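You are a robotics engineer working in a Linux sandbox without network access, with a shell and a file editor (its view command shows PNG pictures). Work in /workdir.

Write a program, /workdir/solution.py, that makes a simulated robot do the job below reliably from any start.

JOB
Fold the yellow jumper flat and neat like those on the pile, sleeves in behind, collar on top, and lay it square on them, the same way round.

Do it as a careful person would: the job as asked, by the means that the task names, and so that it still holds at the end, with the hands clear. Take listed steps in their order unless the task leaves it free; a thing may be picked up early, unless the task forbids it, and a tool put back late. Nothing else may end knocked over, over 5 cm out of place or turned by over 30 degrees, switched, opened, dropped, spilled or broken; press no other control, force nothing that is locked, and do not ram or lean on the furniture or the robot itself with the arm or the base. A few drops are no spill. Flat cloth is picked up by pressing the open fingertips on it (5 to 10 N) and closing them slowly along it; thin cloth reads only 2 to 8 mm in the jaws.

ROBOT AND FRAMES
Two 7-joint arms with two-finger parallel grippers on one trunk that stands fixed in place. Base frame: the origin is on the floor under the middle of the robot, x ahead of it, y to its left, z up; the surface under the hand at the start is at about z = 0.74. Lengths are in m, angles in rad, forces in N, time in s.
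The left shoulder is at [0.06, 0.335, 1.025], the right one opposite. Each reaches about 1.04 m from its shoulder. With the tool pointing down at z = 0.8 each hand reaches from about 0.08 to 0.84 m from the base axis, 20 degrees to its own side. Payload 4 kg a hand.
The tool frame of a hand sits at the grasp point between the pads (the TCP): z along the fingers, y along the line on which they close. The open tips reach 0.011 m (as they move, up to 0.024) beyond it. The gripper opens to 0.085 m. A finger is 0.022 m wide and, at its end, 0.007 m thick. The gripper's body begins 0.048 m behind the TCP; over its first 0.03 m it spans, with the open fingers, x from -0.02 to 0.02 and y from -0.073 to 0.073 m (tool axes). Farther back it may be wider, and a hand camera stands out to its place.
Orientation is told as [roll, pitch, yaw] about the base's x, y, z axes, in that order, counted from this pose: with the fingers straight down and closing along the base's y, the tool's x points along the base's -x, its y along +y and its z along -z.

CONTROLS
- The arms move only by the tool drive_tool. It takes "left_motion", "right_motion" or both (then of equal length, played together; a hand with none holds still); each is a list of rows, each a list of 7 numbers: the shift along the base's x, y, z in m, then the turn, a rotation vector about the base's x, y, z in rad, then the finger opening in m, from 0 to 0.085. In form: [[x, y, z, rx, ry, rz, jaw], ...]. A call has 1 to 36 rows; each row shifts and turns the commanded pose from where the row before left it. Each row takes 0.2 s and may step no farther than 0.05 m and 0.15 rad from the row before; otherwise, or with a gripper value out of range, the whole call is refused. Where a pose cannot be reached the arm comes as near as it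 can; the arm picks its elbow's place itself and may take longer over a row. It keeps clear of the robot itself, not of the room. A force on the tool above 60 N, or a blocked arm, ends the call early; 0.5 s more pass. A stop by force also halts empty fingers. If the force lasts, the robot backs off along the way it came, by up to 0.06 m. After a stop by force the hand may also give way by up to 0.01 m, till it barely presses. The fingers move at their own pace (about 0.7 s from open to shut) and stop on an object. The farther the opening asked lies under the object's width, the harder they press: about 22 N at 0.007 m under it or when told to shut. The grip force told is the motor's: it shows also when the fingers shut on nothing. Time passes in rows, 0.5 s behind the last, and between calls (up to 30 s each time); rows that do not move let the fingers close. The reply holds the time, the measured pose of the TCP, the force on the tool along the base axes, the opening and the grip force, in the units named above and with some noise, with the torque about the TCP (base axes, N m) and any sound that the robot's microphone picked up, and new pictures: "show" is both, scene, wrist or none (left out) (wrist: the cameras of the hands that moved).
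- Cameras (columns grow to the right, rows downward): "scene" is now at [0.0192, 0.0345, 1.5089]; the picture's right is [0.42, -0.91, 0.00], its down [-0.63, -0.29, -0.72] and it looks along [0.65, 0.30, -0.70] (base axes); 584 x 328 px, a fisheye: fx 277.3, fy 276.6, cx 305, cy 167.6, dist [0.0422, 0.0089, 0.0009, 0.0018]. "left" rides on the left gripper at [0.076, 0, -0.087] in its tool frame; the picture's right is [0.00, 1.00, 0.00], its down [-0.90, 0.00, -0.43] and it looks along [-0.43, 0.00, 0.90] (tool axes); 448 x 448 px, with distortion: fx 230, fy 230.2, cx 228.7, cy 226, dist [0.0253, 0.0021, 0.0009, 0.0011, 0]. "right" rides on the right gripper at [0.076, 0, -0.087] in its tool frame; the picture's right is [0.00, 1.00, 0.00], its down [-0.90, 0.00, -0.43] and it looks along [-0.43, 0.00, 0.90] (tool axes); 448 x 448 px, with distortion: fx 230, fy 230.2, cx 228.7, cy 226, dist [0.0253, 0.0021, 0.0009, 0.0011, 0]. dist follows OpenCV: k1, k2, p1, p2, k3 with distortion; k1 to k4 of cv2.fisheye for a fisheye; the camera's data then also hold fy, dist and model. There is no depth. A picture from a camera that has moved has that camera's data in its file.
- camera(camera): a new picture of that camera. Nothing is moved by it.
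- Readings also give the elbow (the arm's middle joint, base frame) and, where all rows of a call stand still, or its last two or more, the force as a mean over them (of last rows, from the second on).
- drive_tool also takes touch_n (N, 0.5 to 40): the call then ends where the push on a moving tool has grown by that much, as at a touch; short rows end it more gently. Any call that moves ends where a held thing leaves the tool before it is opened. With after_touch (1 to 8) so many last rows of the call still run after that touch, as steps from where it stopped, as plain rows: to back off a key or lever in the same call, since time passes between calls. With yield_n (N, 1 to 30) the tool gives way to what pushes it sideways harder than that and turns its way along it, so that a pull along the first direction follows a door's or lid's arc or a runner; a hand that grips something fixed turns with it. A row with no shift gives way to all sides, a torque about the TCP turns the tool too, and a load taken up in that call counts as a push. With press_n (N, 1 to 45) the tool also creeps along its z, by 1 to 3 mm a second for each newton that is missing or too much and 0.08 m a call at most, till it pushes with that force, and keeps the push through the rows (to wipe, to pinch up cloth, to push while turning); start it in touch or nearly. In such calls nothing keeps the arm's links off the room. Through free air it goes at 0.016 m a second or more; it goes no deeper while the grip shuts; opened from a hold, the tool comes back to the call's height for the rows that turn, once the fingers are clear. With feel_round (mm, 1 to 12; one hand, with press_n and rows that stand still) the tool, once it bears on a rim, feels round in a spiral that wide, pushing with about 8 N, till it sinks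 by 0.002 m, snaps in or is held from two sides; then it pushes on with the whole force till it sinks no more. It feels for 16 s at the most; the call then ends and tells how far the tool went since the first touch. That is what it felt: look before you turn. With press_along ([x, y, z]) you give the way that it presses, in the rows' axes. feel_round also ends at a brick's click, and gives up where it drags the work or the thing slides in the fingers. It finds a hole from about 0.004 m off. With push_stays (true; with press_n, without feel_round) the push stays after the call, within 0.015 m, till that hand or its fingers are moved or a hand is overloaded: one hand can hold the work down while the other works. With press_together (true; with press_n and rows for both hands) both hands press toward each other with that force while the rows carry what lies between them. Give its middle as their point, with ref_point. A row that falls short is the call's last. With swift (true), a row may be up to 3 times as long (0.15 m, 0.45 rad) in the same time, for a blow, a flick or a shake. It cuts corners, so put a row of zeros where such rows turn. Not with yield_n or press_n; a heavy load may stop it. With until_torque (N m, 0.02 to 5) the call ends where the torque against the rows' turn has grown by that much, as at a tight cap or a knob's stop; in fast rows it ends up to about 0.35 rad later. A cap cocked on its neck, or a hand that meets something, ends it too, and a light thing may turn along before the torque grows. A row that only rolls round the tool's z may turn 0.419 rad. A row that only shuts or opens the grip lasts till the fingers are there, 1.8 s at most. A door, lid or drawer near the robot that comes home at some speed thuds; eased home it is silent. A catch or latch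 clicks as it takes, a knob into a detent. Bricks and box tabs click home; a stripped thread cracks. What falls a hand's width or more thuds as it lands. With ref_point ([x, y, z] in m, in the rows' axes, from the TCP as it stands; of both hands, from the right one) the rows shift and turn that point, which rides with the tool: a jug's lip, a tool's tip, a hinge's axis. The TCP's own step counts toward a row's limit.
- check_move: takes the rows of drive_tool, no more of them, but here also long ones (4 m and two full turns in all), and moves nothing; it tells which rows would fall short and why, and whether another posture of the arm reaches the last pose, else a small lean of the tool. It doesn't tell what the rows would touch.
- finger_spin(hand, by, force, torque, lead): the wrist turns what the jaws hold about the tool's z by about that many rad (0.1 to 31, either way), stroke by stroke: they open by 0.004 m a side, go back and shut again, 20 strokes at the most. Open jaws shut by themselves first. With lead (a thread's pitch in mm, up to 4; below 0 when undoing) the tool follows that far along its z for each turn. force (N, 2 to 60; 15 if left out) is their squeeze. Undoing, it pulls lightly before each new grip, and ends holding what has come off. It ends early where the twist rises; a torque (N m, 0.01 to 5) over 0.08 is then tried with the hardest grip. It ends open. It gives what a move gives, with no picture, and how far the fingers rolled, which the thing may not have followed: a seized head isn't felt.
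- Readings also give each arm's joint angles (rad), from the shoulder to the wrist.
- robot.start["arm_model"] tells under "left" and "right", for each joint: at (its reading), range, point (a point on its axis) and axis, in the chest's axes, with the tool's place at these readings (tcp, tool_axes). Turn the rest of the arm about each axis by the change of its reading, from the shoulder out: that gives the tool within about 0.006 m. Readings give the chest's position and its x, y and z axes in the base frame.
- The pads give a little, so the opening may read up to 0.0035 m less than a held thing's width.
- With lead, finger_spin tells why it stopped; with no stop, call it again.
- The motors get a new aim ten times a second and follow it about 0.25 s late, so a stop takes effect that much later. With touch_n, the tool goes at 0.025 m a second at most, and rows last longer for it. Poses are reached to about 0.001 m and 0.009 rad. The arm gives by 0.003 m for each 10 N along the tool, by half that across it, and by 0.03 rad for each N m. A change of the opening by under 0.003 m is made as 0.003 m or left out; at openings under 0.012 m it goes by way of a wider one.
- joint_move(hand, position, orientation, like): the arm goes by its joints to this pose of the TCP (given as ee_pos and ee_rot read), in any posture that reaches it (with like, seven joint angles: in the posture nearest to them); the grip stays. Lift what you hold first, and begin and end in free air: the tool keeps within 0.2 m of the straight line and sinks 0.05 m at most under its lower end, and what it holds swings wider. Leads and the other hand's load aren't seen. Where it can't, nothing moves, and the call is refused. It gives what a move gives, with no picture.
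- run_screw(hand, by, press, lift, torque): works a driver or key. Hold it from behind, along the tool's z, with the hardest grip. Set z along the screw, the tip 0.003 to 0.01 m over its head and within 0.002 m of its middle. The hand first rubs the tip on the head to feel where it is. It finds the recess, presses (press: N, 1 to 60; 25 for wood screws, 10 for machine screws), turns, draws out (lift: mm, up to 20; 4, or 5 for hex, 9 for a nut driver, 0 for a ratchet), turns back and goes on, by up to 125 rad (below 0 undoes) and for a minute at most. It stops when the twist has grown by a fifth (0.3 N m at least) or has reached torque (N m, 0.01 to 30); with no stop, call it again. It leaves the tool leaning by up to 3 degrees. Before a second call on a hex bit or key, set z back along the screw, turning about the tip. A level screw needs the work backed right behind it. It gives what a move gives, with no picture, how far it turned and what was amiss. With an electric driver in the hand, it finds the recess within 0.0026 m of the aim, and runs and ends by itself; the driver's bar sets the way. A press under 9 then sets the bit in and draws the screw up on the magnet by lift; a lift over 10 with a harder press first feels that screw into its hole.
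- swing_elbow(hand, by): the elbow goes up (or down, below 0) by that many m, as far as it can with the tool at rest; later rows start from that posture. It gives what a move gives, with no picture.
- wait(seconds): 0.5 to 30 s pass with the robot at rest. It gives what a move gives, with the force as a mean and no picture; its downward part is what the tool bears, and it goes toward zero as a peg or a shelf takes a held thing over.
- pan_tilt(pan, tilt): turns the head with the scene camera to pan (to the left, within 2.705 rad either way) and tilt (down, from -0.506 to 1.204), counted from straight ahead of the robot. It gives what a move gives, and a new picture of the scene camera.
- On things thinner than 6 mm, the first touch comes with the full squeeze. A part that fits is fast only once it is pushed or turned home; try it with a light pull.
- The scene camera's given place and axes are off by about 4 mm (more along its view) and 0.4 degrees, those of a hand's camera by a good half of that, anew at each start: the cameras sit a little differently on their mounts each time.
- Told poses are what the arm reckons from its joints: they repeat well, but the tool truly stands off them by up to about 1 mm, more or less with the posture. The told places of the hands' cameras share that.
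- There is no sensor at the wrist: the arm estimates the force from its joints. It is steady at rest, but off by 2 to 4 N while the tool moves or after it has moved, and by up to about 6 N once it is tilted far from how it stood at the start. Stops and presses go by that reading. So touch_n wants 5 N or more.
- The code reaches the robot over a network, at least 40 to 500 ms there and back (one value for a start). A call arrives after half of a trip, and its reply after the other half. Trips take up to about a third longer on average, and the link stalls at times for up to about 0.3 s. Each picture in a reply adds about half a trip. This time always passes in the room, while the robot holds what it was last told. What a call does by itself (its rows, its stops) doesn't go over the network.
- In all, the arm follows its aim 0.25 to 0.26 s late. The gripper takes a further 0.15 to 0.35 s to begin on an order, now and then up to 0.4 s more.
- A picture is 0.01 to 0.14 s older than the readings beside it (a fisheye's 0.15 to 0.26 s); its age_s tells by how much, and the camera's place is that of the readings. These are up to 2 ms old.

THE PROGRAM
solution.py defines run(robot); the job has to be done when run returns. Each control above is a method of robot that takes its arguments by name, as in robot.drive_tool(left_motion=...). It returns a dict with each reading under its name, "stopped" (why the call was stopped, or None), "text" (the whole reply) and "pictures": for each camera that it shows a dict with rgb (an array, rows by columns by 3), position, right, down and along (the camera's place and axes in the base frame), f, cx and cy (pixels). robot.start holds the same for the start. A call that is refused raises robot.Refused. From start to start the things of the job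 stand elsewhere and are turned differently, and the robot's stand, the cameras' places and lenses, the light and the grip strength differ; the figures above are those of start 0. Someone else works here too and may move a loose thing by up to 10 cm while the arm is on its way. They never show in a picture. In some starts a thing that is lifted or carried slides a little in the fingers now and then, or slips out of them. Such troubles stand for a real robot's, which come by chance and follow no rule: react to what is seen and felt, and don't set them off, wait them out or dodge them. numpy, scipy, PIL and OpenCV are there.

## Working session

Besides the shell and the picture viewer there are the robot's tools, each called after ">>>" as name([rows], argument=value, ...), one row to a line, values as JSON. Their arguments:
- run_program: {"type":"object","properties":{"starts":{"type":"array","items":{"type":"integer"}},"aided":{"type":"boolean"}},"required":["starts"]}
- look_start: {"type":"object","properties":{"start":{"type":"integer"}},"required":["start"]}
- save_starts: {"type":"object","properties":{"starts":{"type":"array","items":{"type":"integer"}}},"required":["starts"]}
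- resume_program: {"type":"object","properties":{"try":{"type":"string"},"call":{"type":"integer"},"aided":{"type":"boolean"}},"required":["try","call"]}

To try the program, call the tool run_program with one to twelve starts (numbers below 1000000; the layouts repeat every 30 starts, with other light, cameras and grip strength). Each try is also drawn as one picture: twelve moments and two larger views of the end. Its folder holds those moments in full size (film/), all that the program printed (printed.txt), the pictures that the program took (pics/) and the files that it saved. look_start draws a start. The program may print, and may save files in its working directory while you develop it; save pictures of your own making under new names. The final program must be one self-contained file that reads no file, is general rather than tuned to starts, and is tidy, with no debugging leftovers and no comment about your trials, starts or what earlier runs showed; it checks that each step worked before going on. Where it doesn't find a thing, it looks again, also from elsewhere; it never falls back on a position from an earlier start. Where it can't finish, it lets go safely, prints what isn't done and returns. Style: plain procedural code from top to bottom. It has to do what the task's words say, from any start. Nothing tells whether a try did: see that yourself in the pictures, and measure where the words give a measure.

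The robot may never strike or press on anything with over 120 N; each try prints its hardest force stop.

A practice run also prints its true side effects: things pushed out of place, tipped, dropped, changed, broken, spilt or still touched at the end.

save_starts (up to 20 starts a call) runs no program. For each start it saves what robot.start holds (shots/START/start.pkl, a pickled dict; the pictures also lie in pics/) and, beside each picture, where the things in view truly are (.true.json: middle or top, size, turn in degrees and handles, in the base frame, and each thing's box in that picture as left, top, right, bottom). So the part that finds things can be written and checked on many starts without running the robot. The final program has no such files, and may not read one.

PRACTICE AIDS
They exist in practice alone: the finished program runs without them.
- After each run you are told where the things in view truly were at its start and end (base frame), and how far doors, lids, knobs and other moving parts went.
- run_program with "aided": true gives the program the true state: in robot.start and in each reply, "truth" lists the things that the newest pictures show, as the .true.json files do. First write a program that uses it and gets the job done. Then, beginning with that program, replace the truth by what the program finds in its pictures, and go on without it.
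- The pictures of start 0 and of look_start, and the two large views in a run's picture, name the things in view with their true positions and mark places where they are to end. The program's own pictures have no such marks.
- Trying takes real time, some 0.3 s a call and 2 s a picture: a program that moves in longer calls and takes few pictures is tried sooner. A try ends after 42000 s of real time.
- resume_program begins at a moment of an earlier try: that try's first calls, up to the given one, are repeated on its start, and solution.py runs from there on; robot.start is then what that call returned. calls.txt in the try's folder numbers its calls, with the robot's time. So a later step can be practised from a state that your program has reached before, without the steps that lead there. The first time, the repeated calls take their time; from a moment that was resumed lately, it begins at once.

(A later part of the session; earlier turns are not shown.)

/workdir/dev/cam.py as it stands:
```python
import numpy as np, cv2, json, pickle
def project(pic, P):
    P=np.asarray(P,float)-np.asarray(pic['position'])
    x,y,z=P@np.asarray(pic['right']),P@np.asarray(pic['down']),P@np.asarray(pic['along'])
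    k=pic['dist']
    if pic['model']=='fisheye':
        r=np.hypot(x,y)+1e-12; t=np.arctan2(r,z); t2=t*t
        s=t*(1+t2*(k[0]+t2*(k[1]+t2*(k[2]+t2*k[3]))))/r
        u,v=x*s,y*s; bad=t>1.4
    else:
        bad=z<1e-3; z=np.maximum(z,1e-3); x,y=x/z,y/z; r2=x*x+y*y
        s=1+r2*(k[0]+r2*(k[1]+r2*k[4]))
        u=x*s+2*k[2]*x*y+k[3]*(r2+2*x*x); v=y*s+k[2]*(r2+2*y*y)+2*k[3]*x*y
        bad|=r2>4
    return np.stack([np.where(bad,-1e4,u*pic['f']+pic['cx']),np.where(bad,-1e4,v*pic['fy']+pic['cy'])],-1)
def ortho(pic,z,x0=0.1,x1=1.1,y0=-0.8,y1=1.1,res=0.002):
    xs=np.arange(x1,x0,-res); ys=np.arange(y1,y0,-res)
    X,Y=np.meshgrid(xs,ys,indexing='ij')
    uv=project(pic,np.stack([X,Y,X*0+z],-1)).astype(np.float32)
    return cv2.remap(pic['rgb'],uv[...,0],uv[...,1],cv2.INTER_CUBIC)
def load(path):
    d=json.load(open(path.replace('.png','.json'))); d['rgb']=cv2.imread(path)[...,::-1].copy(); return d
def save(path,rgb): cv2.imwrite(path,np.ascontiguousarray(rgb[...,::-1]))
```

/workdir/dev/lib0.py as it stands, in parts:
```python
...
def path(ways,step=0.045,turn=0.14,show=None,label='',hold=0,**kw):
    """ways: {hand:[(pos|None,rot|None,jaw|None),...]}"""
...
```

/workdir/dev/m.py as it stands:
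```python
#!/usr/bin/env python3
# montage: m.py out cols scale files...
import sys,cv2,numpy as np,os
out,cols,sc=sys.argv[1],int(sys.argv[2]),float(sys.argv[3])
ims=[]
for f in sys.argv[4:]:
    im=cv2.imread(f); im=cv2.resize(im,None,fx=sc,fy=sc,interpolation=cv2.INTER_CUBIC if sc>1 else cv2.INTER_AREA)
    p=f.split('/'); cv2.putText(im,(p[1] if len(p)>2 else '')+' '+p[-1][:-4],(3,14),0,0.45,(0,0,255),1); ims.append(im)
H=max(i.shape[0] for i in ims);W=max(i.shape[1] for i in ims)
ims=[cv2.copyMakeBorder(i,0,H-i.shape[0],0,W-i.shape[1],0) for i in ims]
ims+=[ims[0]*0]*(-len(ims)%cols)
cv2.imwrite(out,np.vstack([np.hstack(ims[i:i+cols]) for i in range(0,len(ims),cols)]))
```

>>> run_program(starts=[1,16,19,21], aided=true)

```text
start 1: the program ran to its end; ended at 52 s after 12 calls; force stops 0; side effects: none; picture: runs/005_start1/film.png
truly, at the start (base frame, m): yellow jumper middle [0.569, 0.179, 0.764], its own corners (two of the hem, then the upper outer ends) [[0.61, 0.268, 0.745], [0.63, 0.071, 0.743], [0.581, 0.131, 0.748], [0.516, 0.19, 0.743]], the middle of its top edge [0.639, 0.183, 0.741], 20% lying open; folded yellow jumper middle [0.511, -0.242, 0.778], turned -87.0 degrees; folded yellow jumper middle [0.516, -0.234, 0.753], turned -90.0 degrees
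truly, at the end (base frame, m): yellow jumper middle [0.515, 0.156, 0.75], its own corners (two of the hem, then the upper outer ends) [[0.352, 0.317, 0.751], [0.365, 0.025, 0.744], [0.477, 0.059, 0.742], [0.635, 0.259, 0.756]], the middle of its top edge [0.615, 0.101, 0.751], 45% lying open; folded yellow jumper middle [0.511, -0.242, 0.778], turned -87.0 degrees; folded yellow jumper middle [0.516, -0.234, 0.753], turned -90.0 degrees
.386, 0.072] 
     r [0.5489, 0.0462, 1.3203] [0.004, 1.201, -3.138] F[2.6, 2.4, -0.4] gap 0.0065 36.3 j[1.173, 0.267, 0.131, 1.299, 1.112, 1.087, -1.356]
     T {'centre': [0.576, 0.156, 1.11], 'top_z': 1.325, 'own_corners': [[0.571, 0.317, 1.313], [0.573, 0.044, 1.309], [0.563, 0.048, 1.142], [0.635, 0.245, 1.032]], 'lies_open': 0.19, 'neck': [0.598, 0.108, 0.99]}
#10 lay t=39.4 real=452 stop=None 
     l [0.3589, 0.3154, 0.7804] [-0.003, -0.005, -3.138] F[-0.7, -0.7, -1.4] gap 0.0015 43.6 j[-0.11, 0.532, -0.206, 2.318, 0.344, 0.325, -0.401] 
     r [0.3588, 0.0451, 0.7806] [0.0, 0.0, 3.134] F[2.2, 0.3, 0.6] gap 0.0065 35.9 j[0.733, 0.761, -0.255, 1.723, 0.276, 0.693, -1.141]
     T {'centre': [0.513, 0.155, 0.751], 'top_z': 0.786, 'own_corners': [[0.359, 0.317, 0.758], [0.357, 0.043, 0.754], [0.476, 0.058, 0.742], [0.633, 0.259, 0.759]], 'lies_open': 0.44, 'neck': [0.615, 0.101, 0.751]}
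#11 release t=43.7 real=492 stop=None 
     l [0.3999, 0.5156, 1.0515] [-0.003, 0.0, -3.138] F[-1.9, 0.5, -1.8] gap 0.0397 0.1 j[-0.7, 0.208, -0.246, 1.614, 0.056, 1.325, 0.44] 
     r [0.399, -0.1551, 1.0513] [-0.004, 0.0, 3.135] F[1.2, -0.4, -1.2] gap 0.0403 0.0 j[0.234, 0.197, -0.29, 1.63, 0.054, 1.319, -0.539]
     T {'centre': [0.515, 0.156, 0.75], 'top_z': 0.782, 'own_corners': [[0.352, 0.317, 0.751], [0.365, 0.025, 0.744], [0.477, 0.059, 0.742], [0.635, 0.259, 0.756]], 'lies_open': 0.45, 'neck': [0.615, 0.101, 0.751]}
#12 wait t=48.1 real=495 stop=None 
     l [0.3999, 0.5155, 1.051] [-0.005, -0.002, -3.138] F[-2.0, 0.3, -1.9] gap 0.0397 0.1 j[-0.698, 0.208, -0.246, 1.616, 0.056, 1.323, 0.44] 
     r [0.3991, -0.1546, 1.0508] [-0.002, 0.0, 3.135] F[1.2, -0.3, -1.3] gap 0.0403 0.0 j[0.237, 0.199, -0.29, 1.63, 0.056, 1.321, -0.541]
     T {'centre': [0.515, 0.156, 0.75], 'top_z': 0.782, 'own_corners': [[0.352, 0.317, 0.751], [0.365, 0.025, 0.744], [0.477, 0.059, 0.742], [0.635, 0.259, 0.756]], 'lies_open': 0.45, 'neck': [0.615, 0.101, 0.751]}
#13 wait t=52.0 real=498 stop=None 
     l [0.3999, 0.5155, 1.051] [-0.005, -0.002, -3.138] F[-2.2, 0.4, -1.9] gap 0.0397 0.0 j[-0.698, 0.208, -0.246, 1.616, 0.056, 1.323, 0.44] 
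     r [0.3991, -0.1546, 1.0508] [-0.002, 0.0, 3.135] F[1.3, -0.4, -1.2] gap 0.0403 0.0 j[0.237, 0.199, -0.29, 1.63, 0.056, 1.321, -0.541]
     T {'centre': [0.515, 0.156, 0.75], 'top_z': 0.782, 'own_corners': [[0.352, 0.317, 0.751], [0.365, 0.025, 0.744], [0.477, 0.059, 0.742], [0.635, 0.259, 0.756]], 'lies_open': 0.45, 'neck': [0.615, 0.101, 0.751]}

start 16: the program crashed; ended at 70 s after 26 calls; force stops 0; side effects: jumper is still touched; picture: runs/005_start16/film.png
truly, at the start (base frame, m): yellow jumper middle [0.529, -0.02, 0.764], its own corners (two of the hem, then the upper outer ends) [[0.529, 0.078, 0.745], [0.629, -0.093, 0.743], [0.56, -0.059, 0.749], [0.476, -0.033, 0.743]], the middle of its top edge [0.591, 0.013, 0.741], 20% lying open; folded yellow jumper middle [0.505, -0.405, 0.778], turned -86.0 degrees; folded yellow jumper middle [0.509, -0.397, 0.753], turned -89.0 degrees
truly, at the end (base frame, m): yellow jumper middle [0.522, 0.007, 1.304], its own corners (two of the hem, then the upper outer ends) [[0.49, 0.036, 0.942], [0.519, -0.009, 1.639], [0.471, 0.01, 1.46], [0.544, -0.044, 1.156]], the middle of its top edge [0.468, -0.003, 1.294], 8% lying open
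], 'top_z': 1.094, 'own_corners': [[0.529, 0.078, 0.745], [0.522, -0.015, 1.083], [0.522, -0.05, 0.935], [0.476, -0.033, 0.743]], 'lies_open': 0.14, 'neck': [0.562, -0.054, 0.777]}
#24 lift t=65.1 real=287 stop=None 
     l [0.4503, 0.3515, 1.1488] [0.003, 1.202, 1.576] F[-0.5, 0.9, -0.1] gap 0.0849 0.2 j[-1.208, 0.726, -0.976, 1.443, -0.557, 1.634, 1.894] 
     r [0.4992, -0.0197, 1.5007] [-0.052, 1.567, -2.597] F[2.5, 0.7, 0.4] gap 0.0077 8.5 j[0.445, -0.188, -0.136, 1.552, -0.077, 0.211, 0.051]
     T {'centre': [0.52, 0.005, 1.177], 'top_z': 1.514, 'own_corners': [[0.492, 0.036, 0.815], [0.523, -0.007, 1.512], [0.467, 0.005, 1.332], [0.538, -0.047, 1.028]], 'lies_open': 0.08, 'neck': [0.464, -0.005, 1.166]}
#25 head t=67.3 real=327 stop=None 
     l [0.4502, 0.3515, 1.1488] [0.003, 1.201, 1.576] F[-0.4, 1.0, -0.2] gap 0.0849 0.1 j[-1.208, 0.726, -0.976, 1.443, -0.557, 1.634, 1.894] 
     r [0.4993, -0.0196, 1.5005] [-0.101, 1.567, -2.646] F[2.4, 0.8, 0.4] gap 0.0077 8.3 j[0.447, -0.188, -0.136, 1.552, -0.079, 0.211, 0.051]
     T {'centre': [0.52, 0.005, 1.176], 'top_z': 1.514, 'own_corners': [[0.493, 0.041, 0.815], [0.523, -0.007, 1.512], [0.468, 0.014, 1.332], [0.53, -0.05, 1.028]], 'lies_open': 0.08, 'neck': [0.465, 0.006, 1.166]}
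#26 lift t=69.1 real=369 stop=None 
     l [0.4502, 0.3514, 1.1488] [0.003, 1.201, 1.576] F[0.2, 0.8, 0.0] gap 0.0849 0.2 j[-1.208, 0.726, -0.976, 1.443, -0.557, 1.634, 1.894] 
     r [0.499, -0.0198, 1.6204] [-3.14, 1.243, 0.604] F[4.5, 0.9, 0.7] gap 0.0077 8.5 j[0.536, -0.141, -0.07, 1.456, -0.099, -0.073, 0.091]
     T {'centre': [0.523, 0.008, 1.305], 'top_z': 1.641, 'own_corners': [[0.493, 0.039, 0.943], [0.519, -0.009, 1.64], [0.472, 0.009, 1.46], [0.546, -0.042, 1.157]], 'lies_open': 0.08, 'neck': [0.469, -0.004, 1.294]}
Traceback (most recent call last):
  File "solution.py", line 105, in run
    cam('left')
    ~~~^^^^^^^^
  File "solution.py", line 47, in cam
    def cam(c='scene'): return note(S['robot'].camera(camera=c),'cam')
                               ~~~~^^^^^^^^^^^^^^^^^^^^^^^^^^^^^^^^^^^
  File "solution.py", line 8, in note
    print(f"#{S['n']} {label} t={r['time_s']:.1f} real={time.time()-S['t0']:.0f} stop={r['stopped']}",
                                 ~^^^^^^^^^^
KeyError: 'time_s'

start 19: the program ran to its end; ended at 68 s after 15 calls; force stops 0; side effects: none; picture: runs/005_start19/film.png
truly, at the start (base frame, m): yellow jumper middle [0.503, -0.039, 0.764], its own corners (two of the hem, then the upper outer ends) [[0.53, 0.055, 0.745], [0.579, -0.136, 0.743], [0.522, -0.084, 0.749], [0.449, -0.036, 0.743]], the middle of its top edge [0.572, -0.024, 0.741], 20% lying open; folded yellow jumper middle [0.496, -0.381, 0.778], turned -93.0 degrees; folded yellow jumper middle [0.505, -0.374, 0.753], turned -95.0 degrees
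truly, at the end (base frame, m): yellow jumper middle [0.493, 0.014, 0.751], its own corners (two of the hem, then the upper outer ends) [[0.346, 0.257, 0.754], [0.364, -0.165, 0.743], [0.467, -0.116, 0.745], [0.606, 0.132, 0.747]], the middle of its top edge [0.572, -0.026, 0.751], 46% lying open; folded yellow jumper middle [0.496, -0.381, 0.778], turned -93.0 degrees; folded yellow jumper middle [0.505, -0.374, 0.753], turned -95.0 degrees
, -0.738] 
     r [0.5501, -0.1496, 1.3203] [0.0, 1.196, 3.141] F[-0.5, -0.6, 0.1] gap 0.0064 32.8 j[0.86, -0.106, 0.117, 1.707, 1.08, 0.803, -1.227]
     T {'centre': [0.573, 0.012, 1.122], 'top_z': 1.325, 'own_corners': [[0.571, 0.249, 1.314], [0.576, -0.152, 1.312], [0.554, -0.12, 1.146], [0.618, 0.129, 1.044]], 'lies_open': 0.22, 'neck': [0.586, -0.029, 1.013]}
#13 lay t=56.6 real=817 stop=None 
     l [0.3593, 0.2499, 0.7811] [-0.002, 0.005, -3.142] F[1.0, 0.6, 0.4] gap 0.0021 42.9 j[0.145, 0.532, -0.15, 2.295, 0.248, 0.325, -0.511] 
     r [0.3589, -0.1492, 0.7809] [0.004, 0.005, 3.138] F[-0.1, 0.3, 0.8] gap 0.0064 32.1 j[0.51, 0.569, -0.047, 2.171, 0.08, 0.401, -0.627]
     T {'centre': [0.492, 0.014, 0.752], 'top_z': 0.785, 'own_corners': [[0.361, 0.25, 0.759], [0.361, -0.152, 0.754], [0.466, -0.115, 0.747], [0.605, 0.132, 0.747]], 'lies_open': 0.45, 'neck': [0.571, -0.026, 0.751]}
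#14 release t=60.4 real=847 stop=None 
     l [0.3998, 0.4501, 1.0516] [0.002, 0.002, 3.142] F[0.8, -0.2, 1.0] gap 0.04 0.0 j[-0.442, 0.138, -0.112, 1.693, 0.012, 1.311, 0.328] 
     r [0.3992, -0.3501, 1.0519] [0.002, 0.004, 3.136] F[0.1, 0.7, -0.2] gap 0.0405 0.1 j[0.014, 0.082, 0.084, 1.754, -0.007, 1.302, 0.066]
     T {'centre': [0.493, 0.014, 0.751], 'top_z': 0.777, 'own_corners': [[0.346, 0.257, 0.754], [0.364, -0.165, 0.743], [0.467, -0.116, 0.745], [0.606, 0.132, 0.747]], 'lies_open': 0.46, 'neck': [0.572, -0.026, 0.751]}
#15 wait t=64.2 real=850 stop=None 
     l [0.3997, 0.4501, 1.0515] [0.002, 0.002, 3.142] F[0.8, 0.0, 0.9] gap 0.04 0.0 j[-0.44, 0.138, -0.112, 1.693, 0.014, 1.311, 0.326] 
     r [0.3995, -0.3497, 1.0515] [0.004, 0.002, 3.138] F[0.2, 0.9, -0.3] gap 0.0405 0.0 j[0.016, 0.084, 0.084, 1.754, -0.005, 1.3, 0.065]
     T {'centre': [0.493, 0.014, 0.751], 'top_z': 0.777, 'own_corners': [[0.346, 0.257, 0.754], [0.364, -0.165, 0.743], [0.467, -0.116, 0.745], [0.606, 0.132, 0.747]], 'lies_open': 0.46, 'neck': [0.572, -0.026, 0.751]}
#16 wait t=67.8 real=852 stop=None 
     l [0.3997, 0.4501, 1.0515] [0.002, 0.002, 3.142] F[0.8, 0.0, 1.0] gap 0.04 0.1 j[-0.44, 0.138, -0.112, 1.693, 0.014, 1.311, 0.326] 
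     r [0.3995, -0.3497, 1.0515] [0.004, 0.002, 3.138] F[0.1, 0.9, -0.3] gap 0.0405 0.1 j[0.016, 0.084, 0.084, 1.754, -0.005, 1.3, 0.065]
     T {'centre': [0.493, 0.014, 0.751], 'top_z': 0.777, 'own_corners': [[0.346, 0.257, 0.754], [0.364, -0.165, 0.743], [0.467, -0.116, 0.745], [0.606, 0.132, 0.747]], 'lies_open': 0.46, 'neck': [0.572, -0.026, 0.751]}

start 21: the program crashed; ended at 42 s after 10 calls; force stops 0; side effects: jumper is still touched; picture: runs/005_start21/film.png
truly, at the start (base frame, m): yellow jumper middle [0.48, 0.013, 0.764], its own corners (two of the hem, then the upper outer ends) [[0.52, 0.103, 0.745], [0.542, -0.094, 0.743], [0.492, -0.035, 0.749], [0.427, 0.023, 0.743]], the middle of its top edge [0.55, 0.018, 0.741], 20% lying open; folded yellow jumper middle [0.439, -0.401, 0.778], turned -93.0 degrees; folded yellow jumper middle [0.448, -0.393, 0.753], turned -95.0 degrees
truly, at the end (base frame, m): yellow jumper middle [0.535, 0.005, 1.453], its own corners (two of the hem, then the upper outer ends) [[0.453, 0.029, 1.287], [0.62, 0.003, 1.202], [0.544, -0.018, 1.352], [0.49, -0.035, 1.436]], the middle of its top edge [0.521, 0.062, 1.39], 11% lying open
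_z': 1.103, 'own_corners': [[0.489, 0.072, 0.744], [0.54, -0.097, 0.743], [0.533, -0.026, 0.785], [0.479, -0.03, 0.875]], 'lies_open': 0.11, 'neck': [0.527, 0.039, 0.824]}
#8 lift t=36.9 real=334 stop=None 
     l [0.4505, 0.3495, 1.1501] [0.004, 1.198, 1.573] F[-1.8, -0.4, 0.4] gap 0.0851 0.1 j[-1.216, 0.738, -1.016, 1.442, -0.536, 1.621, 1.869] 
     r [0.4997, -0.0198, 1.5003] [-2.641, 1.564, 1.103] F[-1.5, 0.1, -2.2] gap 0.0068 6.9 j[0.543, -0.19, -0.059, 1.566, -0.003, 0.187, -0.012]
     T {'centre': [0.537, 0.007, 1.322], 'top_z': 1.529, 'own_corners': [[0.455, 0.033, 1.156], [0.622, -0.005, 1.069], [0.545, -0.014, 1.22], [0.49, -0.033, 1.305]], 'lies_open': 0.1, 'neck': [0.522, 0.063, 1.258]}
#9 head t=39.2 real=379 stop=None 
     l [0.4505, 0.3498, 1.1497] [0.011, 1.197, 1.581] F[-1.8, -0.4, 0.3] gap 0.0851 0.1 j[-1.216, 0.738, -1.014, 1.443, -0.536, 1.62, 1.868] 
     r [0.4999, -0.0199, 1.4999] [-2.642, 1.562, 1.099] F[-1.3, -0.3, -2.2] gap 0.0068 7.3 j[0.539, -0.19, -0.063, 1.569, -0.002, 0.183, -0.014]
     T {'centre': [0.537, 0.006, 1.321], 'top_z': 1.528, 'own_corners': [[0.454, 0.032, 1.156], [0.622, -0.005, 1.069], [0.545, -0.016, 1.219], [0.49, -0.032, 1.304]], 'lies_open': 0.1, 'neck': [0.523, 0.062, 1.257]}
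#10 lift t=40.9 real=411 stop=None 
     l [0.4504, 0.3498, 1.1497] [0.011, 1.197, 1.581] F[-1.8, -0.4, 0.6] gap 0.0851 0.0 j[-1.216, 0.738, -1.014, 1.443, -0.536, 1.62, 1.868] 
     r [0.5006, -0.0202, 1.6201] [-3.128, 1.241, 0.614] F[-1.4, -1.2, -2.5] gap 0.0068 7.1 j[0.497, -0.138, -0.099, 1.456, -0.005, -0.077, -0.014]
     T {'centre': [0.535, 0.006, 1.452], 'top_z': 1.657, 'own_corners': [[0.452, 0.031, 1.286], [0.627, -0.001, 1.201], [0.544, -0.015, 1.351], [0.491, -0.034, 1.434]], 'lies_open': 0.11, 'neck': [0.52, 0.063, 1.389]}
Traceback (most recent call last):
  File "solution.py", line 105, in run
    cam('left')
    ~~~^^^^^^^^
  File "solution.py", line 47, in cam
    def cam(c='scene'): return note(S['robot'].camera(camera=c),'cam')
                               ~~~~^^^^^^^^^^^^^^^^^^^^^^^^^^^^^^^^^^^
  File "solution.py", line 8, in note
    print(f"#{S['n']} {label} t={r['time_s']:.1f} real={time.time()-S['t0']:.0f} stop={r['stopped']}",
                                 ~^^^^^^^^^^
KeyError: 'time_s'
```

```bash
cd /workdir; P=runs/005_start19/pics; ls $P | grep png | tr '\n' ' '; grep -A3 -E 'stretch|shut' runs/005_start19/printed.txt | cut -c1-200 | head -40; grep -A1 -E '^#.* rest' runs/005_start16/printed.txt | grep ' l ' | cut -c1-100;  grep -A3 -E 'shut' runs/005_start16/printed.txt | cut -c1-100; dev/m.py dev/a.png 3 1.1 $P/*scene.png
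```

```text
000_left.png 000_right.png 000_scene.png 005_left.png 005_right.png 007_left.png 007_right.png 009_left.png 009_right.png 009_scene.png 010_scene.png 011_left.png 011_right.png 011_scene.png 012_scene.png 013_scene.png 014_scene.png 015_left.png 015_right.png 015_scene.png 016_left.png 016_right.png 016_scene.png #6 shut t=32.4 real=353 stop=None 
     l [0.5303, 0.0429, 0.7696] [0.012, 0.011, -3.141] F[0.7, -1.1, 14.1] gap 0.0055 6.0 j[0.351, 0.902, -0.342, 1.464, 0.36, 0.822, -0.815] 
     r [0.5746, -0.1229, 0.7684] [-0.178, 0.248, 3.122] F[-1.3, 1.5, 12.4] gap 0.0064 33.0 j[0.169, 0.792, -0.253, 1.785, 0.319, 0.3, -0.611]
     T {'centre': [0.508, -0.033, 0.759], 'top_z': 0.811, 'own_corners': [[0.532, 0.044, 0.748], [0.583, -0.121, 0.742], [0.517, -0.074, 0.752], [0.453, -0.034, 0.743]], 'lies_open': 0.21, 'neck': [0.
--
#9 stretch t=42.3 real=566 stop=None 
     l [0.5505, 0.2486, 1.3191] [-0.003, 1.199, 3.14] F[-1.9, 0.2, -2.4] gap 0.0021 42.8 j[0.267, -0.23, -0.079, 1.808, 0.705, 0.496, -0.789] 
     r [0.5506, -0.1491, 1.3205] [0.0, 1.195, 3.142] F[-1.2, -1.6, 0.3] gap 0.0064 32.6 j[0.768, -0.101, 0.038, 1.702, 1.066, 0.791, -1.218]
     T {'centre': [0.574, 0.012, 1.122], 'top_z': 1.324, 'own_corners': [[0.571, 0.249, 1.313], [0.577, -0.152, 1.312], [0.554, -0.119, 1.146], [0.62, 0.129, 1.043]], 'lies_open': 0.22, 'neck': [0.588
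     l [0.4199, 0.3798, 0.7515] [0.002, -0.002, -3.142] F[-0.1, 2.2, 2.3] gap 0.0853 0.0 j[-0.288, 0
     l [0.4198, 0.3803, 0.7596] [0.0, -0.002, -3.14] F[-0.1, 0.0, 2.0] gap 0.0605 0.2 j[-0.297, 0.65
     l [0.4209, 0.38, 0.7623] [0.0, -0.002, -3.14] F[1.1, 1.3, 1.2] gap 0.0453 0.0 j[-0.297, 0.649, 
     l [0.42, 0.3798, 0.7643] [0.0, -0.002, -3.14] F[-0.2, 0.6, 0.6] gap 0.0304 0.1 j[-0.297, 0.644,
     l [0.4196, 0.3798, 0.7647] [0.0, -0.002, -3.14] F[-0.6, 1.8, 0.0] gap 0.0 16.2 j[-0.295, 0.642,
#22 shut t=56.6 real=121 stop=None 
     l [0.4199, 0.3806, 0.9996] [-0.002, -0.002, -3.138] F[1.5, 2.0, -0.8] gap 0.0849 0.2 j[-0.45, 0
     r [0.6218, -0.0836, 0.7685] [-0.009, 0.002, -3.138] F[2.5, 2.0, 11.0] gap 0.0081 9.4 j[0.232, 1
     T {'centre': [0.531, -0.022, 0.763], 'top_z': 0.823, 'own_corners': [[0.529, 0.078, 0.745], [0.
```

View /workdir/dev/a.png

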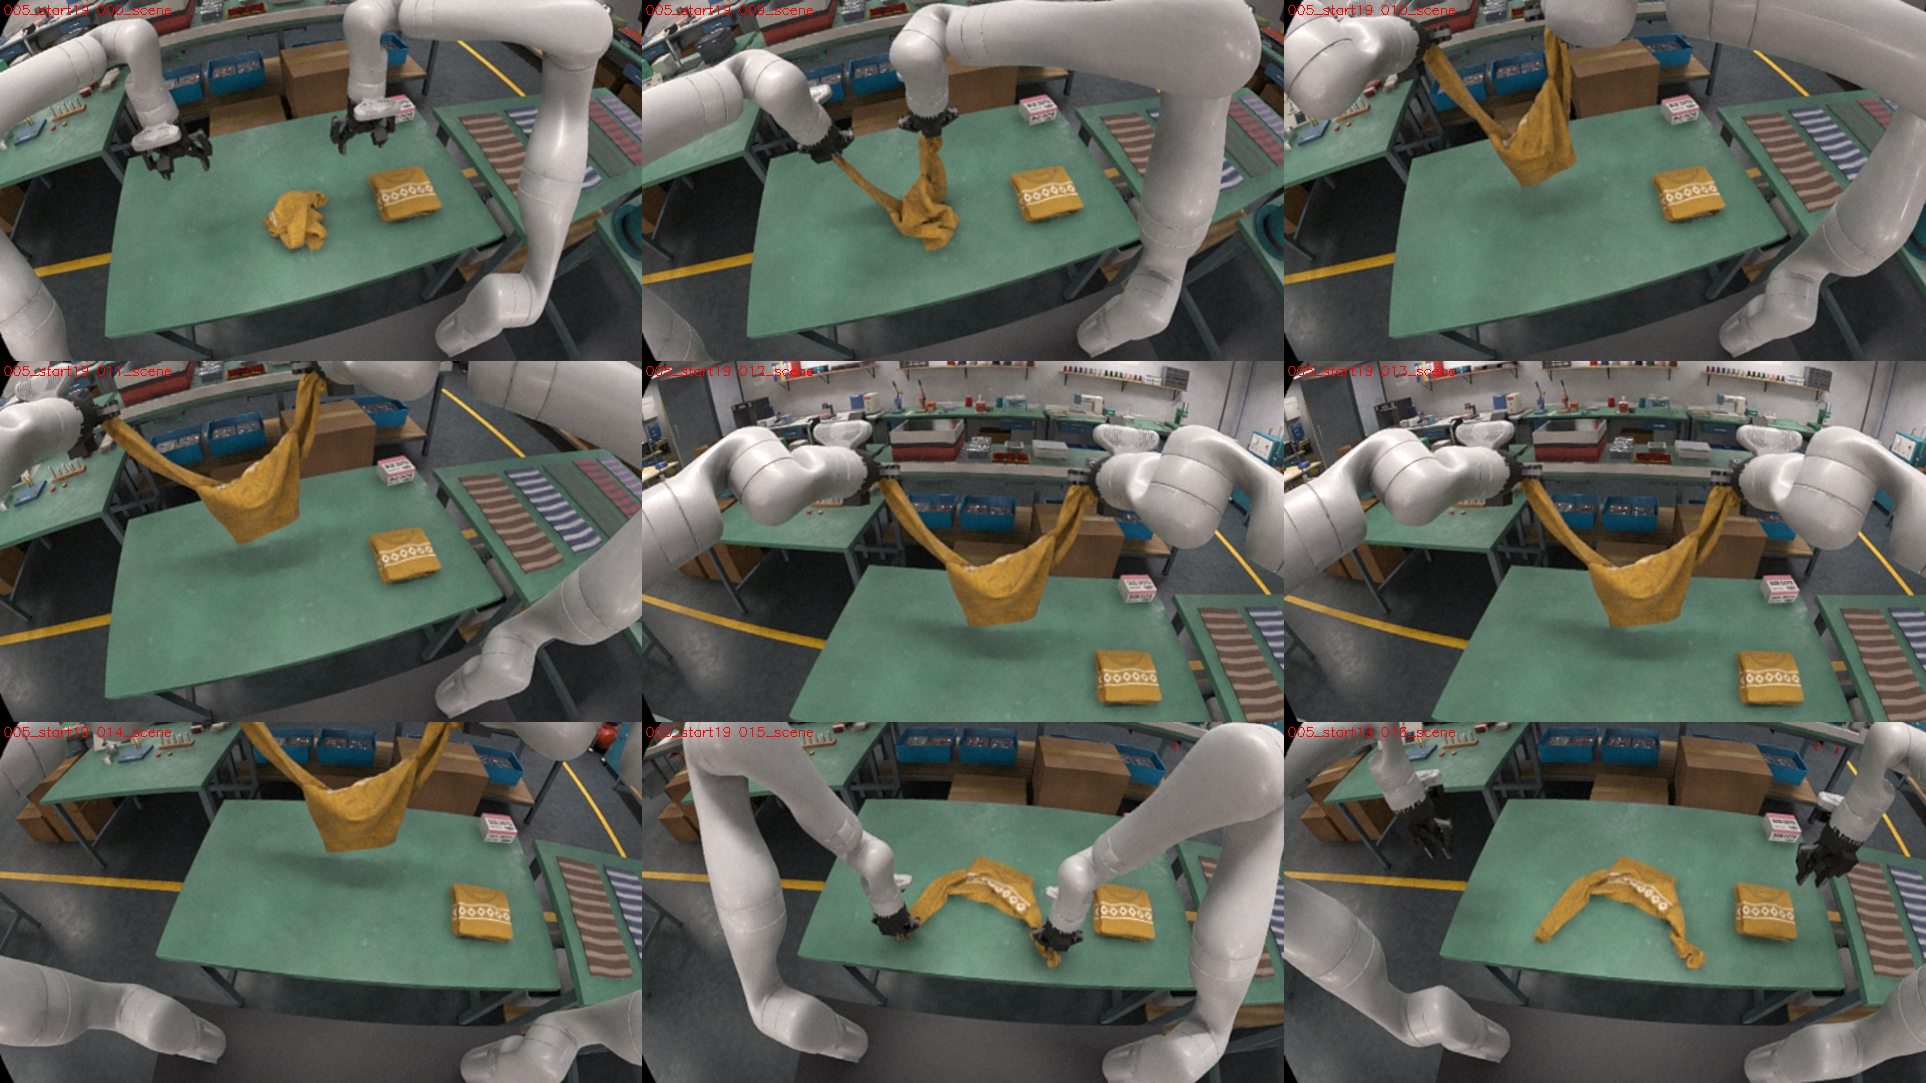

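```bash
cd /workdir; ls runs/005_start16/pics runs/005_start21/pics runs/005_start1/pics| grep png | tr '\n' ' '; cat > dev/o.py <<'E'
import sys,glob; sys.path.insert(0,'dev')
from cam import *
ims=[]
for s in(16,21):
    f=sorted(glob.glob(f'runs/005_start{s}/pics/*left.png'))[-1]; im=load(f)['rgb'][::-1,::-1]; ims.append(cv2.resize(im[:,120:330],(400,850),interpolation=cv2.INTER_CUBIC))
    f=sorted(glob.glob(f'runs/005_start{s}/pics/*scene.png'))[-2]; im=load(f)['rgb']; ims.append(cv2.resize(im[:,230:385],(400,850),interpolation=cv2.INTER_CUBIC))
a=np.hstack(ims)
ims=[]
for s,y in((19,0.05),(1,0.18)):
    f=sorted(glob.glob(f'runs/005_start{s}/pics/*scene.png'))[-1]; ims.append(ortho(load(f),0.745,0.25,0.75,y-.32,y+.32,0.0008)[:625,:800])
save('dev/a.png',np.vstack([a,np.hstack(ims)]))
E
python3 dev/o.py
```

```text
000_left.png 000_right.png 000_scene.png 005_left.png 005_right.png 008_left.png 008_right.png 009_left.png 009_right.png 009_scene.png 010_scene.png 011_left.png 011_right.png 011_scene.png 012_left.png 012_right.png 012_scene.png 013_left.png 013_right.png 013_scene.png 000_left.png 000_right.png 000_scene.png 026_right.png 029_right.png 030_right.png 030_scene.png 031_left.png 031_right.png 031_scene.png 032_scene.png 033_scene.png 034_left.png 000_left.png 000_right.png 000_scene.png 005_right.png 007_right.png 009_right.png 009_scene.png 010_left.png 010_right.png 010_scene.png 011_scene.png 012_scene.png 013_left.png 
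```

View /workdir/dev/a.png

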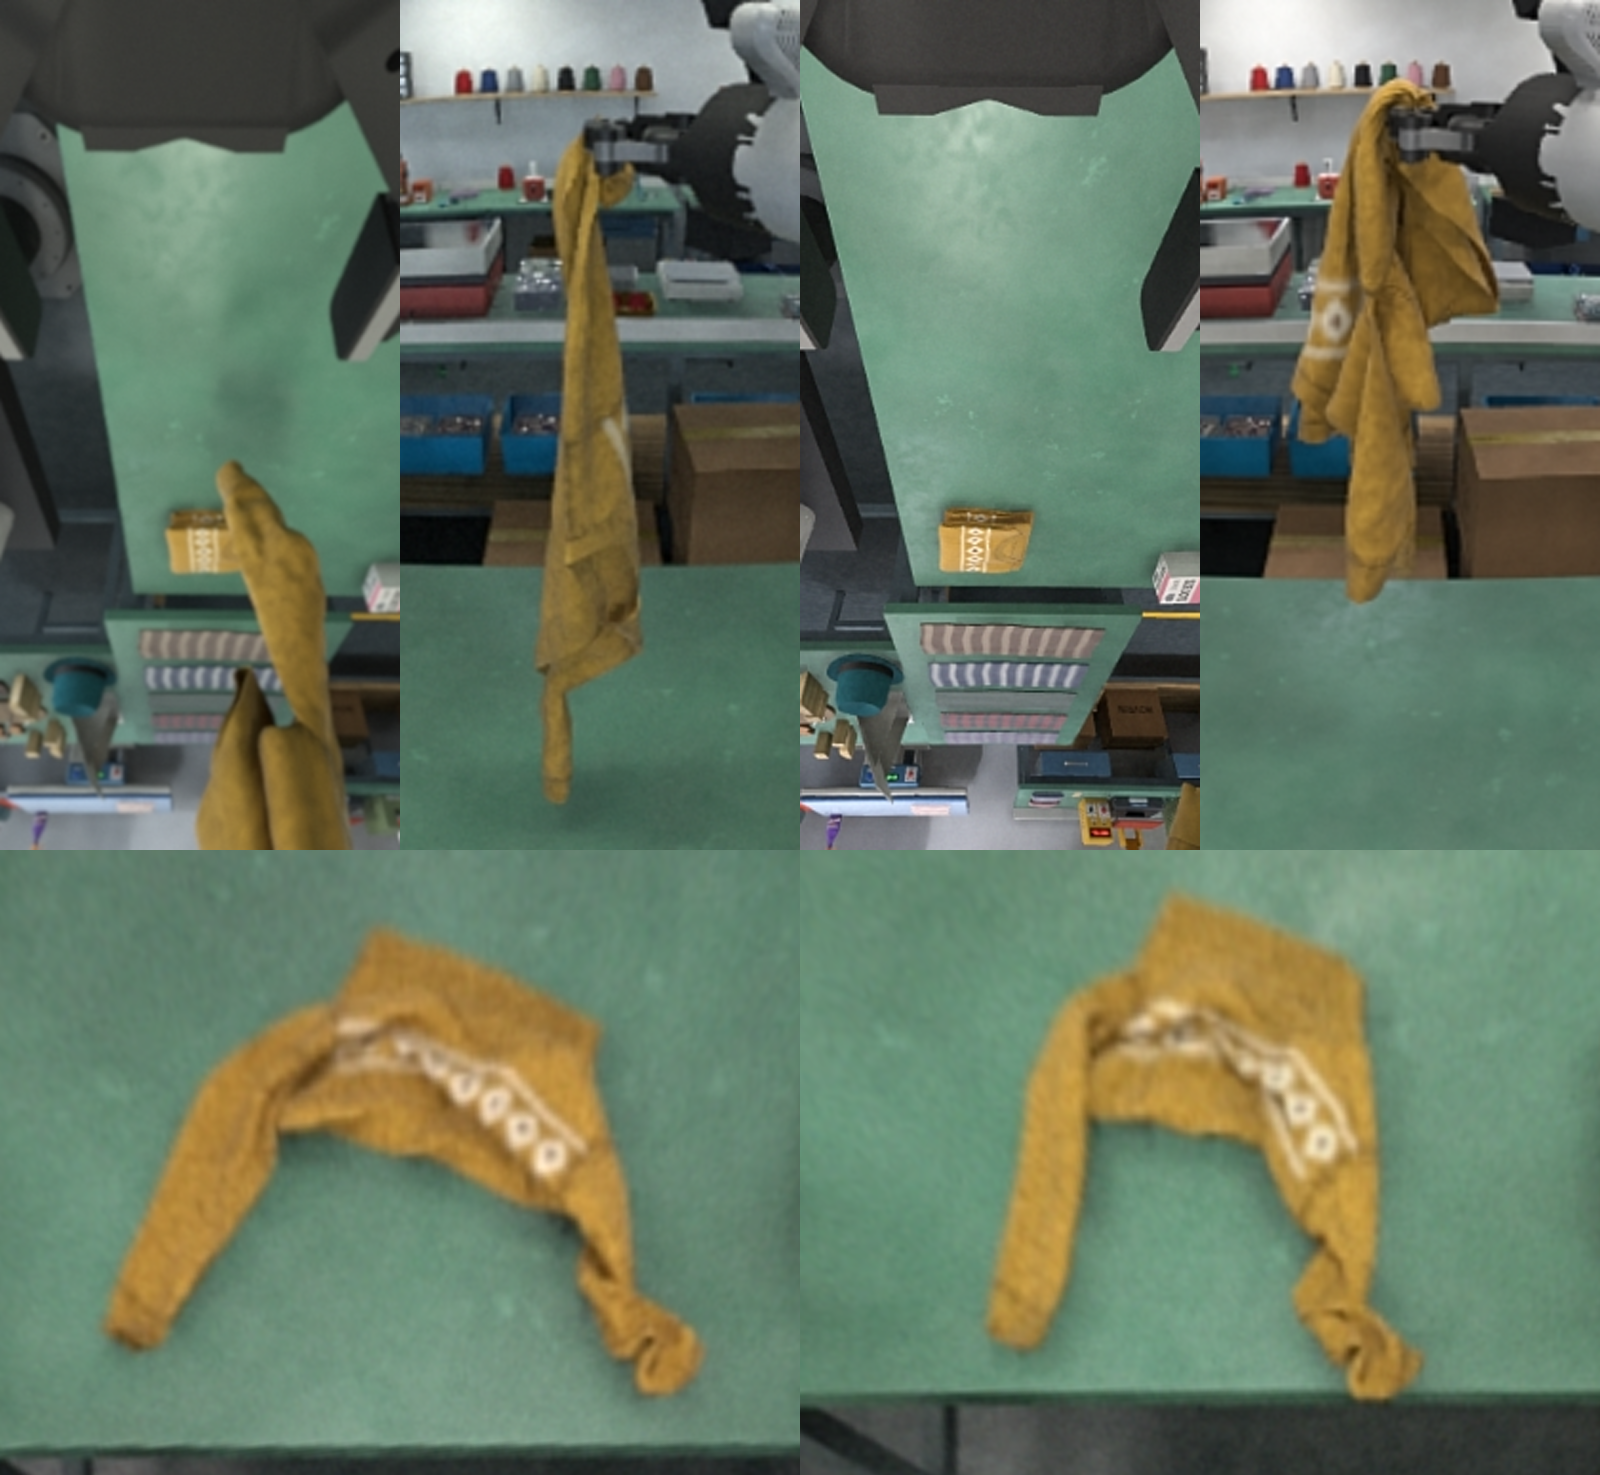

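```bash
cd /workdir; cat > dev/lib1.py <<'E'
import numpy as np, cv2, time, pickle, json
from scipy import ndimage
from scipy.spatial.transform import Rotation as Rot
TABLE=0.7405
HANDS=('left','right')
SH={'left':np.array([.06,.335,1.025]),'right':np.array([.06,-.335,1.025])}
S={}
def log(*a):
    with open('log.txt','a') as f: print(*a,file=f)
def note(r,label=''):
    S['r']=r; S['n']=S.get('n',-1)+1
    log(f"#{S['n']} {label} t={r['time_s']:.1f} real={time.time()-S['t0']:.0f} stop={r['stopped']}",
      *[f"\n     {h[0]} {r[h+'_ee_pos']} F{r[h+'_force']} gap {r[h+'_finger_gap']} {r[h+'_finger_force']} j{np.round(r[h+'_joint angles'],1).tolist()}" for h in HANDS])
    if r.get('truth'):
        for th in (r['truth']['things'] if isinstance(r['truth'],dict) else r['truth']):
            S['T'+th['name']]=S.get('T'+th['name']) if th['name']!='yellow jumper' and th['centre'][2]<0.77 else th
            if th['name']=='yellow jumper': log('     T',{k:v for k,v in th.items() if k in('own_corners','neck','lies_open','top_z')})
    for c,p in r.get('pictures',{}).items(): keep(p,f"{S['n']:03d}_{label}_{c}")
    return r
def keep(p,name):
    cv2.imwrite(name+'.png',np.ascontiguousarray(p['rgb'][...,::-1]))
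    json.dump({k:(v.tolist() if hasattr(v,'tolist') else v) for k,v in p.items() if k!='rgb'},open(name+'.json','w'))
def init(robot):
    S['robot']=robot; S['t0']=time.time(); r=robot.start; note(r,'start')
    for h in HANDS:
        S[h]=[np.array(r[h+'_ee_pos']),Rot.from_euler('xyz',r[h+'_ee_rot']),r[h+'_finger_gap'].__min__(0.085) if False else (min(0.085,r[h+'_finger_gap']) if r[h+'_finger_force']<3 else 0.0)]
def truth(name='yellow jumper'): return S['T'+name]
def sync(h):
    r=S['r']; S[h][0]=np.array(r[h+'_ee_pos']); S[h][1]=Rot.from_euler('xyz',r[h+'_ee_rot'])
def path(ways,step=0.048,turn=0.145,show=None,label='',hold=0,**kw):
    """ways: {hand:[(pos|None,rot|None,jaw|None[,step]),...]}"""
    rows={h:[] for h in ways}; n=len(next(iter(ways.values())))
    for i in range(n):
        k=1; d={}
        for h in ways:
            p,q,j=ways[h][i][:3]; p0,q0,j0=S[h]; st=ways[h][i][3] if len(ways[h][i])>3 else step
            p=p0 if p is None else np.array(p,float); q=q0 if q is None else q; j=j0 if j is None else j
            d[h]=(p-p0,(q*q0.inv()).as_rotvec(),j); S[h]=[p,q,j]
            k=max(k,int(np.ceil(np.linalg.norm(d[h][0])/st-1e-6)),int(np.ceil(np.linalg.norm(d[h][1])/turn-1e-6)))
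        for h in ways: rows[h]+=[[*map(float,d[h][0]/k),*map(float,d[h][1]/k),float(d[h][2])]]*k
    for h in ways: rows[h]+=[[0,0,0,0,0,0,float(S[h][2])]]*hold
    N=len(rows[h])
    for a in range(0,N,36):
        args={h+'_motion':rows[h][a:a+36] for h in ways}
        if show and a+36>=N: args['show']=show
        r=note(S['robot'].drive_tool(**args,**kw),label)
        if r['stopped']: break
    for h in ways:
        e=np.linalg.norm(np.array(r[h+'_ee_pos'])-S[h][0])
        if r['stopped'] or kw.get('press_n') or kw.get('touch_n') or e>0.02:
            log('   off',h,round(e,3),[l for l in r['text'].split('\n') if 'row' in l or 'short' in l]); sync(h)
    return r
def go(h,p=None,q=None,j=None,**kw): return path({h:[(p,q,j)]},**kw)
def go2(pl,pr,ql=None,qr=None,j=None,**kw): return path({'left':[(pl,ql,j)],'right':[(pr,qr,j)]},**kw)
def cam(c='scene',label='cam'):
    r=S['robot'].camera(camera=c); S['n']+=1; p=r['pictures'][c]; keep(p,f"{S['n']:03d}_{label}_{c}"); return p
def head(p,t): return note(S['robot'].pan_tilt(pan=float(p),tilt=float(t)),'head')
def hq(yaw=0,lean=0,az=None):
    az=yaw if az is None else az
    return Rot.from_rotvec(lean*np.array([np.sin(az),-np.cos(az),0]))*Rot.from_euler('z',np.pi+yaw)
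def jm(h,p,q):
    d=np.array(p[:2])-SH[h][:2]; az=np.arctan2(d[1],d[0])
    r=note(S['robot'].joint_move(hand=h,position=list(map(float,p)),orientation=list(map(float,q.as_euler('xyz'))),like=[-az if h=='left' else az,.5,0,1.3,0,1.3,0]),'jm')
    sync(h); return r
def ready():
    jm('left',[.42,.45,1.0],hq()); jm('right',[.42,-.35,1.0],hq())
def wrap(a): return (a+np.pi)%(2*np.pi)-np.pi
def dirv(a): return np.array([np.cos(a),np.sin(a)])
def ang(v): return np.arctan2(v[1],v[0])
def unit(v): return np.asarray(v,float)/(np.linalg.norm(v)+1e-12)
def P3(p,z): return np.array([p[0],p[1],z])
def toolz(q): return q.apply([0,0,-1.])
def stretch_of(h,p,q): return np.linalg.norm(np.asarray(p)-.3095*toolz(q)-SH[h])
def lean_for(h,p,yaw,least=0.0):
    for l in np.arange(least,1.6,0.05):
        if stretch_of(h,p,hq(yaw,l))<0.69: return l
    return 1.0
def facing(h,p,yaw):
    az=ang(np.array(p[:2])-SH[h][:2]); return az+wrap(2*(yaw-az))/2
def ext(op): return np.interp(op,[0,.03,.045,.06,.085],[.0242,.0238,.022,.019,.011])
def tipz(op,lean): return TABLE+ext(op)*np.cos(lean)+.011*abs(np.sin(lean))
def project(pic,P):
    P=np.asarray(P,float)-np.asarray(pic['position'])
    x,y,z=P@np.asarray(pic['right']),P@np.asarray(pic['down']),P@np.asarray(pic['along'])
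    k=pic['dist']
    if pic['model']=='fisheye':
        r=np.hypot(x,y)+1e-12; t=np.arctan2(r,z); t2=t*t
        s=t*(1+t2*(k[0]+t2*(k[1]+t2*(k[2]+t2*k[3]))))/r
        u,v=x*s,y*s; bad=t>1.4
    else:
        bad=z<1e-3; z=np.maximum(z,1e-3); x,y=x/z,y/z; r2=x*x+y*y
        s=1+r2*(k[0]+r2*(k[1]+r2*k[4]))
        u=x*s+2*k[2]*x*y+k[3]*(r2+2*x*x); v=y*s+k[2]*(r2+2*y*y)+2*k[3]*x*y
        bad|=r2>4
    return np.stack([np.where(bad,-1e4,u*pic['f']+pic['cx']),np.where(bad,-1e4,v*pic['fy']+pic['cy'])],-1)
RES=0.002; XMAX=1.15; YMAX=1.1
GX,GY=np.meshgrid(np.arange(XMAX,0.08,-RES),np.arange(YMAX,-1.0,-RES),indexing='ij')
def top(pic,z=TABLE+.005):
    uv=project(pic,np.stack([GX,GY,GX*0+z],-1)).astype(np.float32)
    return cv2.remap(pic['rgb'],uv[...,0],uv[...,1],cv2.INTER_LINEAR)
def yellow(rgb):
    f=rgb.astype(np.float32)+2; r,g,b=f[...,0],f[...,1],f[...,2]
    return (r>1.1*g)&(g>1.45*b)&(r>30)&(r<1.9*g)
def jumper_pts(pic,near):
    m=yellow(top(pic)); pile=truth('folded yellow jumper')['centre']
    m&=np.hypot(GX-pile[0]-.015,GY-pile[1])>.16
    m=cv2.morphologyEx(m.astype(np.uint8),cv2.MORPH_CLOSE,np.ones((9,9),np.uint8))
    lab,n=ndimage.label(m); best=max(range(1,n+1),key=lambda i:((lab==i)&(np.hypot(GX-near[0],GY-near[1])<.25)).sum())
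    m=lab==best; return np.stack([GX[m],GY[m]],1)
def pinch(tg,op=0.045,show='wrist',press=0.0,label='pinch'):
    """tg: {hand:(xy,yaw)}"""
    L={h:lean_for(h,P3(tg[h][0],.82),tg[h][1]) for h in tg}; Q={h:hq(tg[h][1],L[h]) for h in tg}
    path({h:[(P3(tg[h][0],.87),Q[h],op),(P3(tg[h][0],.81),None,op)] for h in tg},show=show,label=label+'hover')
    return path({h:[(P3(tg[h][0],.775),None,op),(P3(tg[h][0],tipz(op,L[h])-press),None,op)]+[(None,None,j) for j in (op*.6,op*.3,0,0)] for h in tg},show=show,label=label)
def release(hs,op=0.04,up=0.1,**kw):
    return path({h:[(None,None,op),(None,None,op),(S[h][0]+[0,0,up],None,None)] for h in hs},label='release',**kw)
def park(y,show='scene'):
    return go2([.36,y+.45,1.05],[.36,min(y-.45,-.2),1.05],hq(),hq(),label='park',show=show)['pictures']['scene']
def overview(c,label='over'):
    h='left' if c[1]>0 else 'right'; p=P3(c,1.12)-[.05,0,0]; y=ang(p-SH[h]); y=np.clip(y,-.3,.3)
    return go(h,p,hq(y,lean_for(h,p,y,.15)),0.085,show='wrist',label=label)['pictures'][h]
KEYS={1:[0.4548,0.4312,1.0383],2:[0.4348,0.1497,1.065],6:[0.4404,0.1334,1.0509],7:[0.4238,0.1776,1.1024],10:[0.4905,0.3141,1.082],12:[0.5114,0.1844,1.0339],16:[0.4959,0.2214,1.0291],18:[0.4351,0.1484,1.0877],19:[0.5122,0.1808,1.029],21:[0.4972,0.2192,1.0253],22:[0.5025,0.2072,0.9962],24:[0.4313,0.159,1.0981],25:[0.54,0.0618,1.0782],28:[0.5154,0.1733,1.0238]}
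NEAR={1:.31,2:.37,6:.22,7:.35,10:.37,12:.32,16:.31,18:.27,19:.27,21:.26,22:.21,24:.38,25:.27,28:.3}
def which():
    p=np.array(S['robot'].start['left_ee_pos'])
    return min(KEYS,key=lambda k:np.linalg.norm(p-KEYS[k]))
E
cat dev/lib1.py > solution.py; cat >> solution.py <<'E'
def run(robot):
    init(robot); s=which()
    V={1:('b','hem',0),2:('a','hem',0),6:('b','hem',1),7:('a','hem',1),10:('b','sh',0),12:('a','sh',0),16:('b','sh',1),18:('a','hem',2),19:('b','hem',2),21:('c','hem',0),22:('c','sh',1),28:('c','hem',1)}[s]
    log(V)
    T=truth(); c=np.array(T['centre'][:2]); h1,h2=np.array(T['own_corners'])[:2,:2]
    y=max(truth('folded yellow jumper')['centre'][1]+.42,0.0); x0=NEAR[s]
    ready(); head(y*1.5,1.0)
    ins=lambda p,d:p+d*unit(c-p)
    if V[0]=='a':
        pinch({'left':(ins(h1,.008),0),'right':(ins(h2,.012),0.3)}); span=.64
    else:
        a,b,sg,first,k=('left','right',1,ins(h1,.008),1) if V[0]=='b' else ('right','left',-1,ins(h2,.012),0)
        pinch({a:(first,0)})
        go(a,[.5,y,1.1],hq(0,.5),label='lift'); 
        go(a,[.5,y-sg*.1,1.66 if sg>0 else 1.52],hq(0,1.6),label='lift',show='scene',step=.09,turn=.25,swift=True)
        go(a,[.5,y+sg*.25,1.3 if sg>0 else 1.15],hq(0,1.0),label='trail',show='scene')
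        p=np.array(truth()['own_corners'][k]); log('tip',p)
        pinch({b:(p[:2]+[0,sg*.012],0)}); span=.78 if sg>0 else .64
    go2([.6,y+span/2-.08,1.2],[.6,y-span/2+.08,1.2],hq(0,.8),hq(0,.8),label='lift')
    go2([x0+.42,y+span/2,1.2],[x0+.42,y-span/2,1.2],hq(0,.8),hq(0,.8),label='spread',show='scene')
    path({h:[([x0+.42,y+g*span/2,1.08],None,None),([x0+.12,y+g*span/2,.86],hq(0,0),None),([x0+.06,y+g*(span/2-.1),.79],hq(0,0),None)] for h,g in zip(HANDS,(1,-1))},label='lay',show='scene')
    release(HANDS); pic=park(y); pts=jumper_pts(pic,[x0+.3,y]); 
    overview([x0+.28,y]); park(y)
    if V[1]=='hem':
        pts=pts[abs(pts[:,1]-y)<.22]
        tg={}
        for h,g in zip(HANDS,(1,-1)):
            d=unit([1,g*.7]); p=pts[np.argmax(pts@d)]; p=p-.016*unit([1,g])
            tg[h]=(p,[0,g*-.78,g*.78][V[2]]); log(h,p)
        w=.25
    else:
        C=np.array(truth()['own_corners'])[2:,:2]; C=C[np.argsort(-C[:,1])]
        tg={h:(p,0) for h,p in zip(HANDS,C)}; w=.29
    pinch(tg)
    zt=1.42 if V[1]=='hem' else 1.17
    go2([.6,y+w/2-.02,1.0],[.6,y-w/2+.02,1.0],hq(0,.4),hq(0,.4),label='lift',show='scene')
    go2([x0+.5,y+w/2,zt],[x0+.5,y-w/2,zt],hq(0,1.3 if zt>1.3 else .9),hq(0,1.3 if zt>1.3 else .9),label='hang',show='scene')
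    if V[2]==1:
        a,b=S['left'][0],S['right'][0]
        for_=[[-.1,0,0],[.05,0,0],[-.1,0,0],[0,0,0]]
        path({'left':[(a+d,None,None) for d in for_],'right':[(b+d,None,None) for d in for_]},step=.149,swift=True,hold=3,label='shake',show='scene')
    path({h:[([x0+.47,y+g*w/2,1.12],hq(0,.8),None),([x0+.16,y+g*w/2,.80],hq(0,0),None),([x0+.08,y+g*w/2,.772],None,None)] for h,g in zip(HANDS,(1,-1))},label='lay',show='scene')
    release(HANDS); park(y); overview([x0+.3,y])
    print(s,V,'real',time.time()-S['t0'])
E
python3 -c "import solution"
```

```text
(no output)
```

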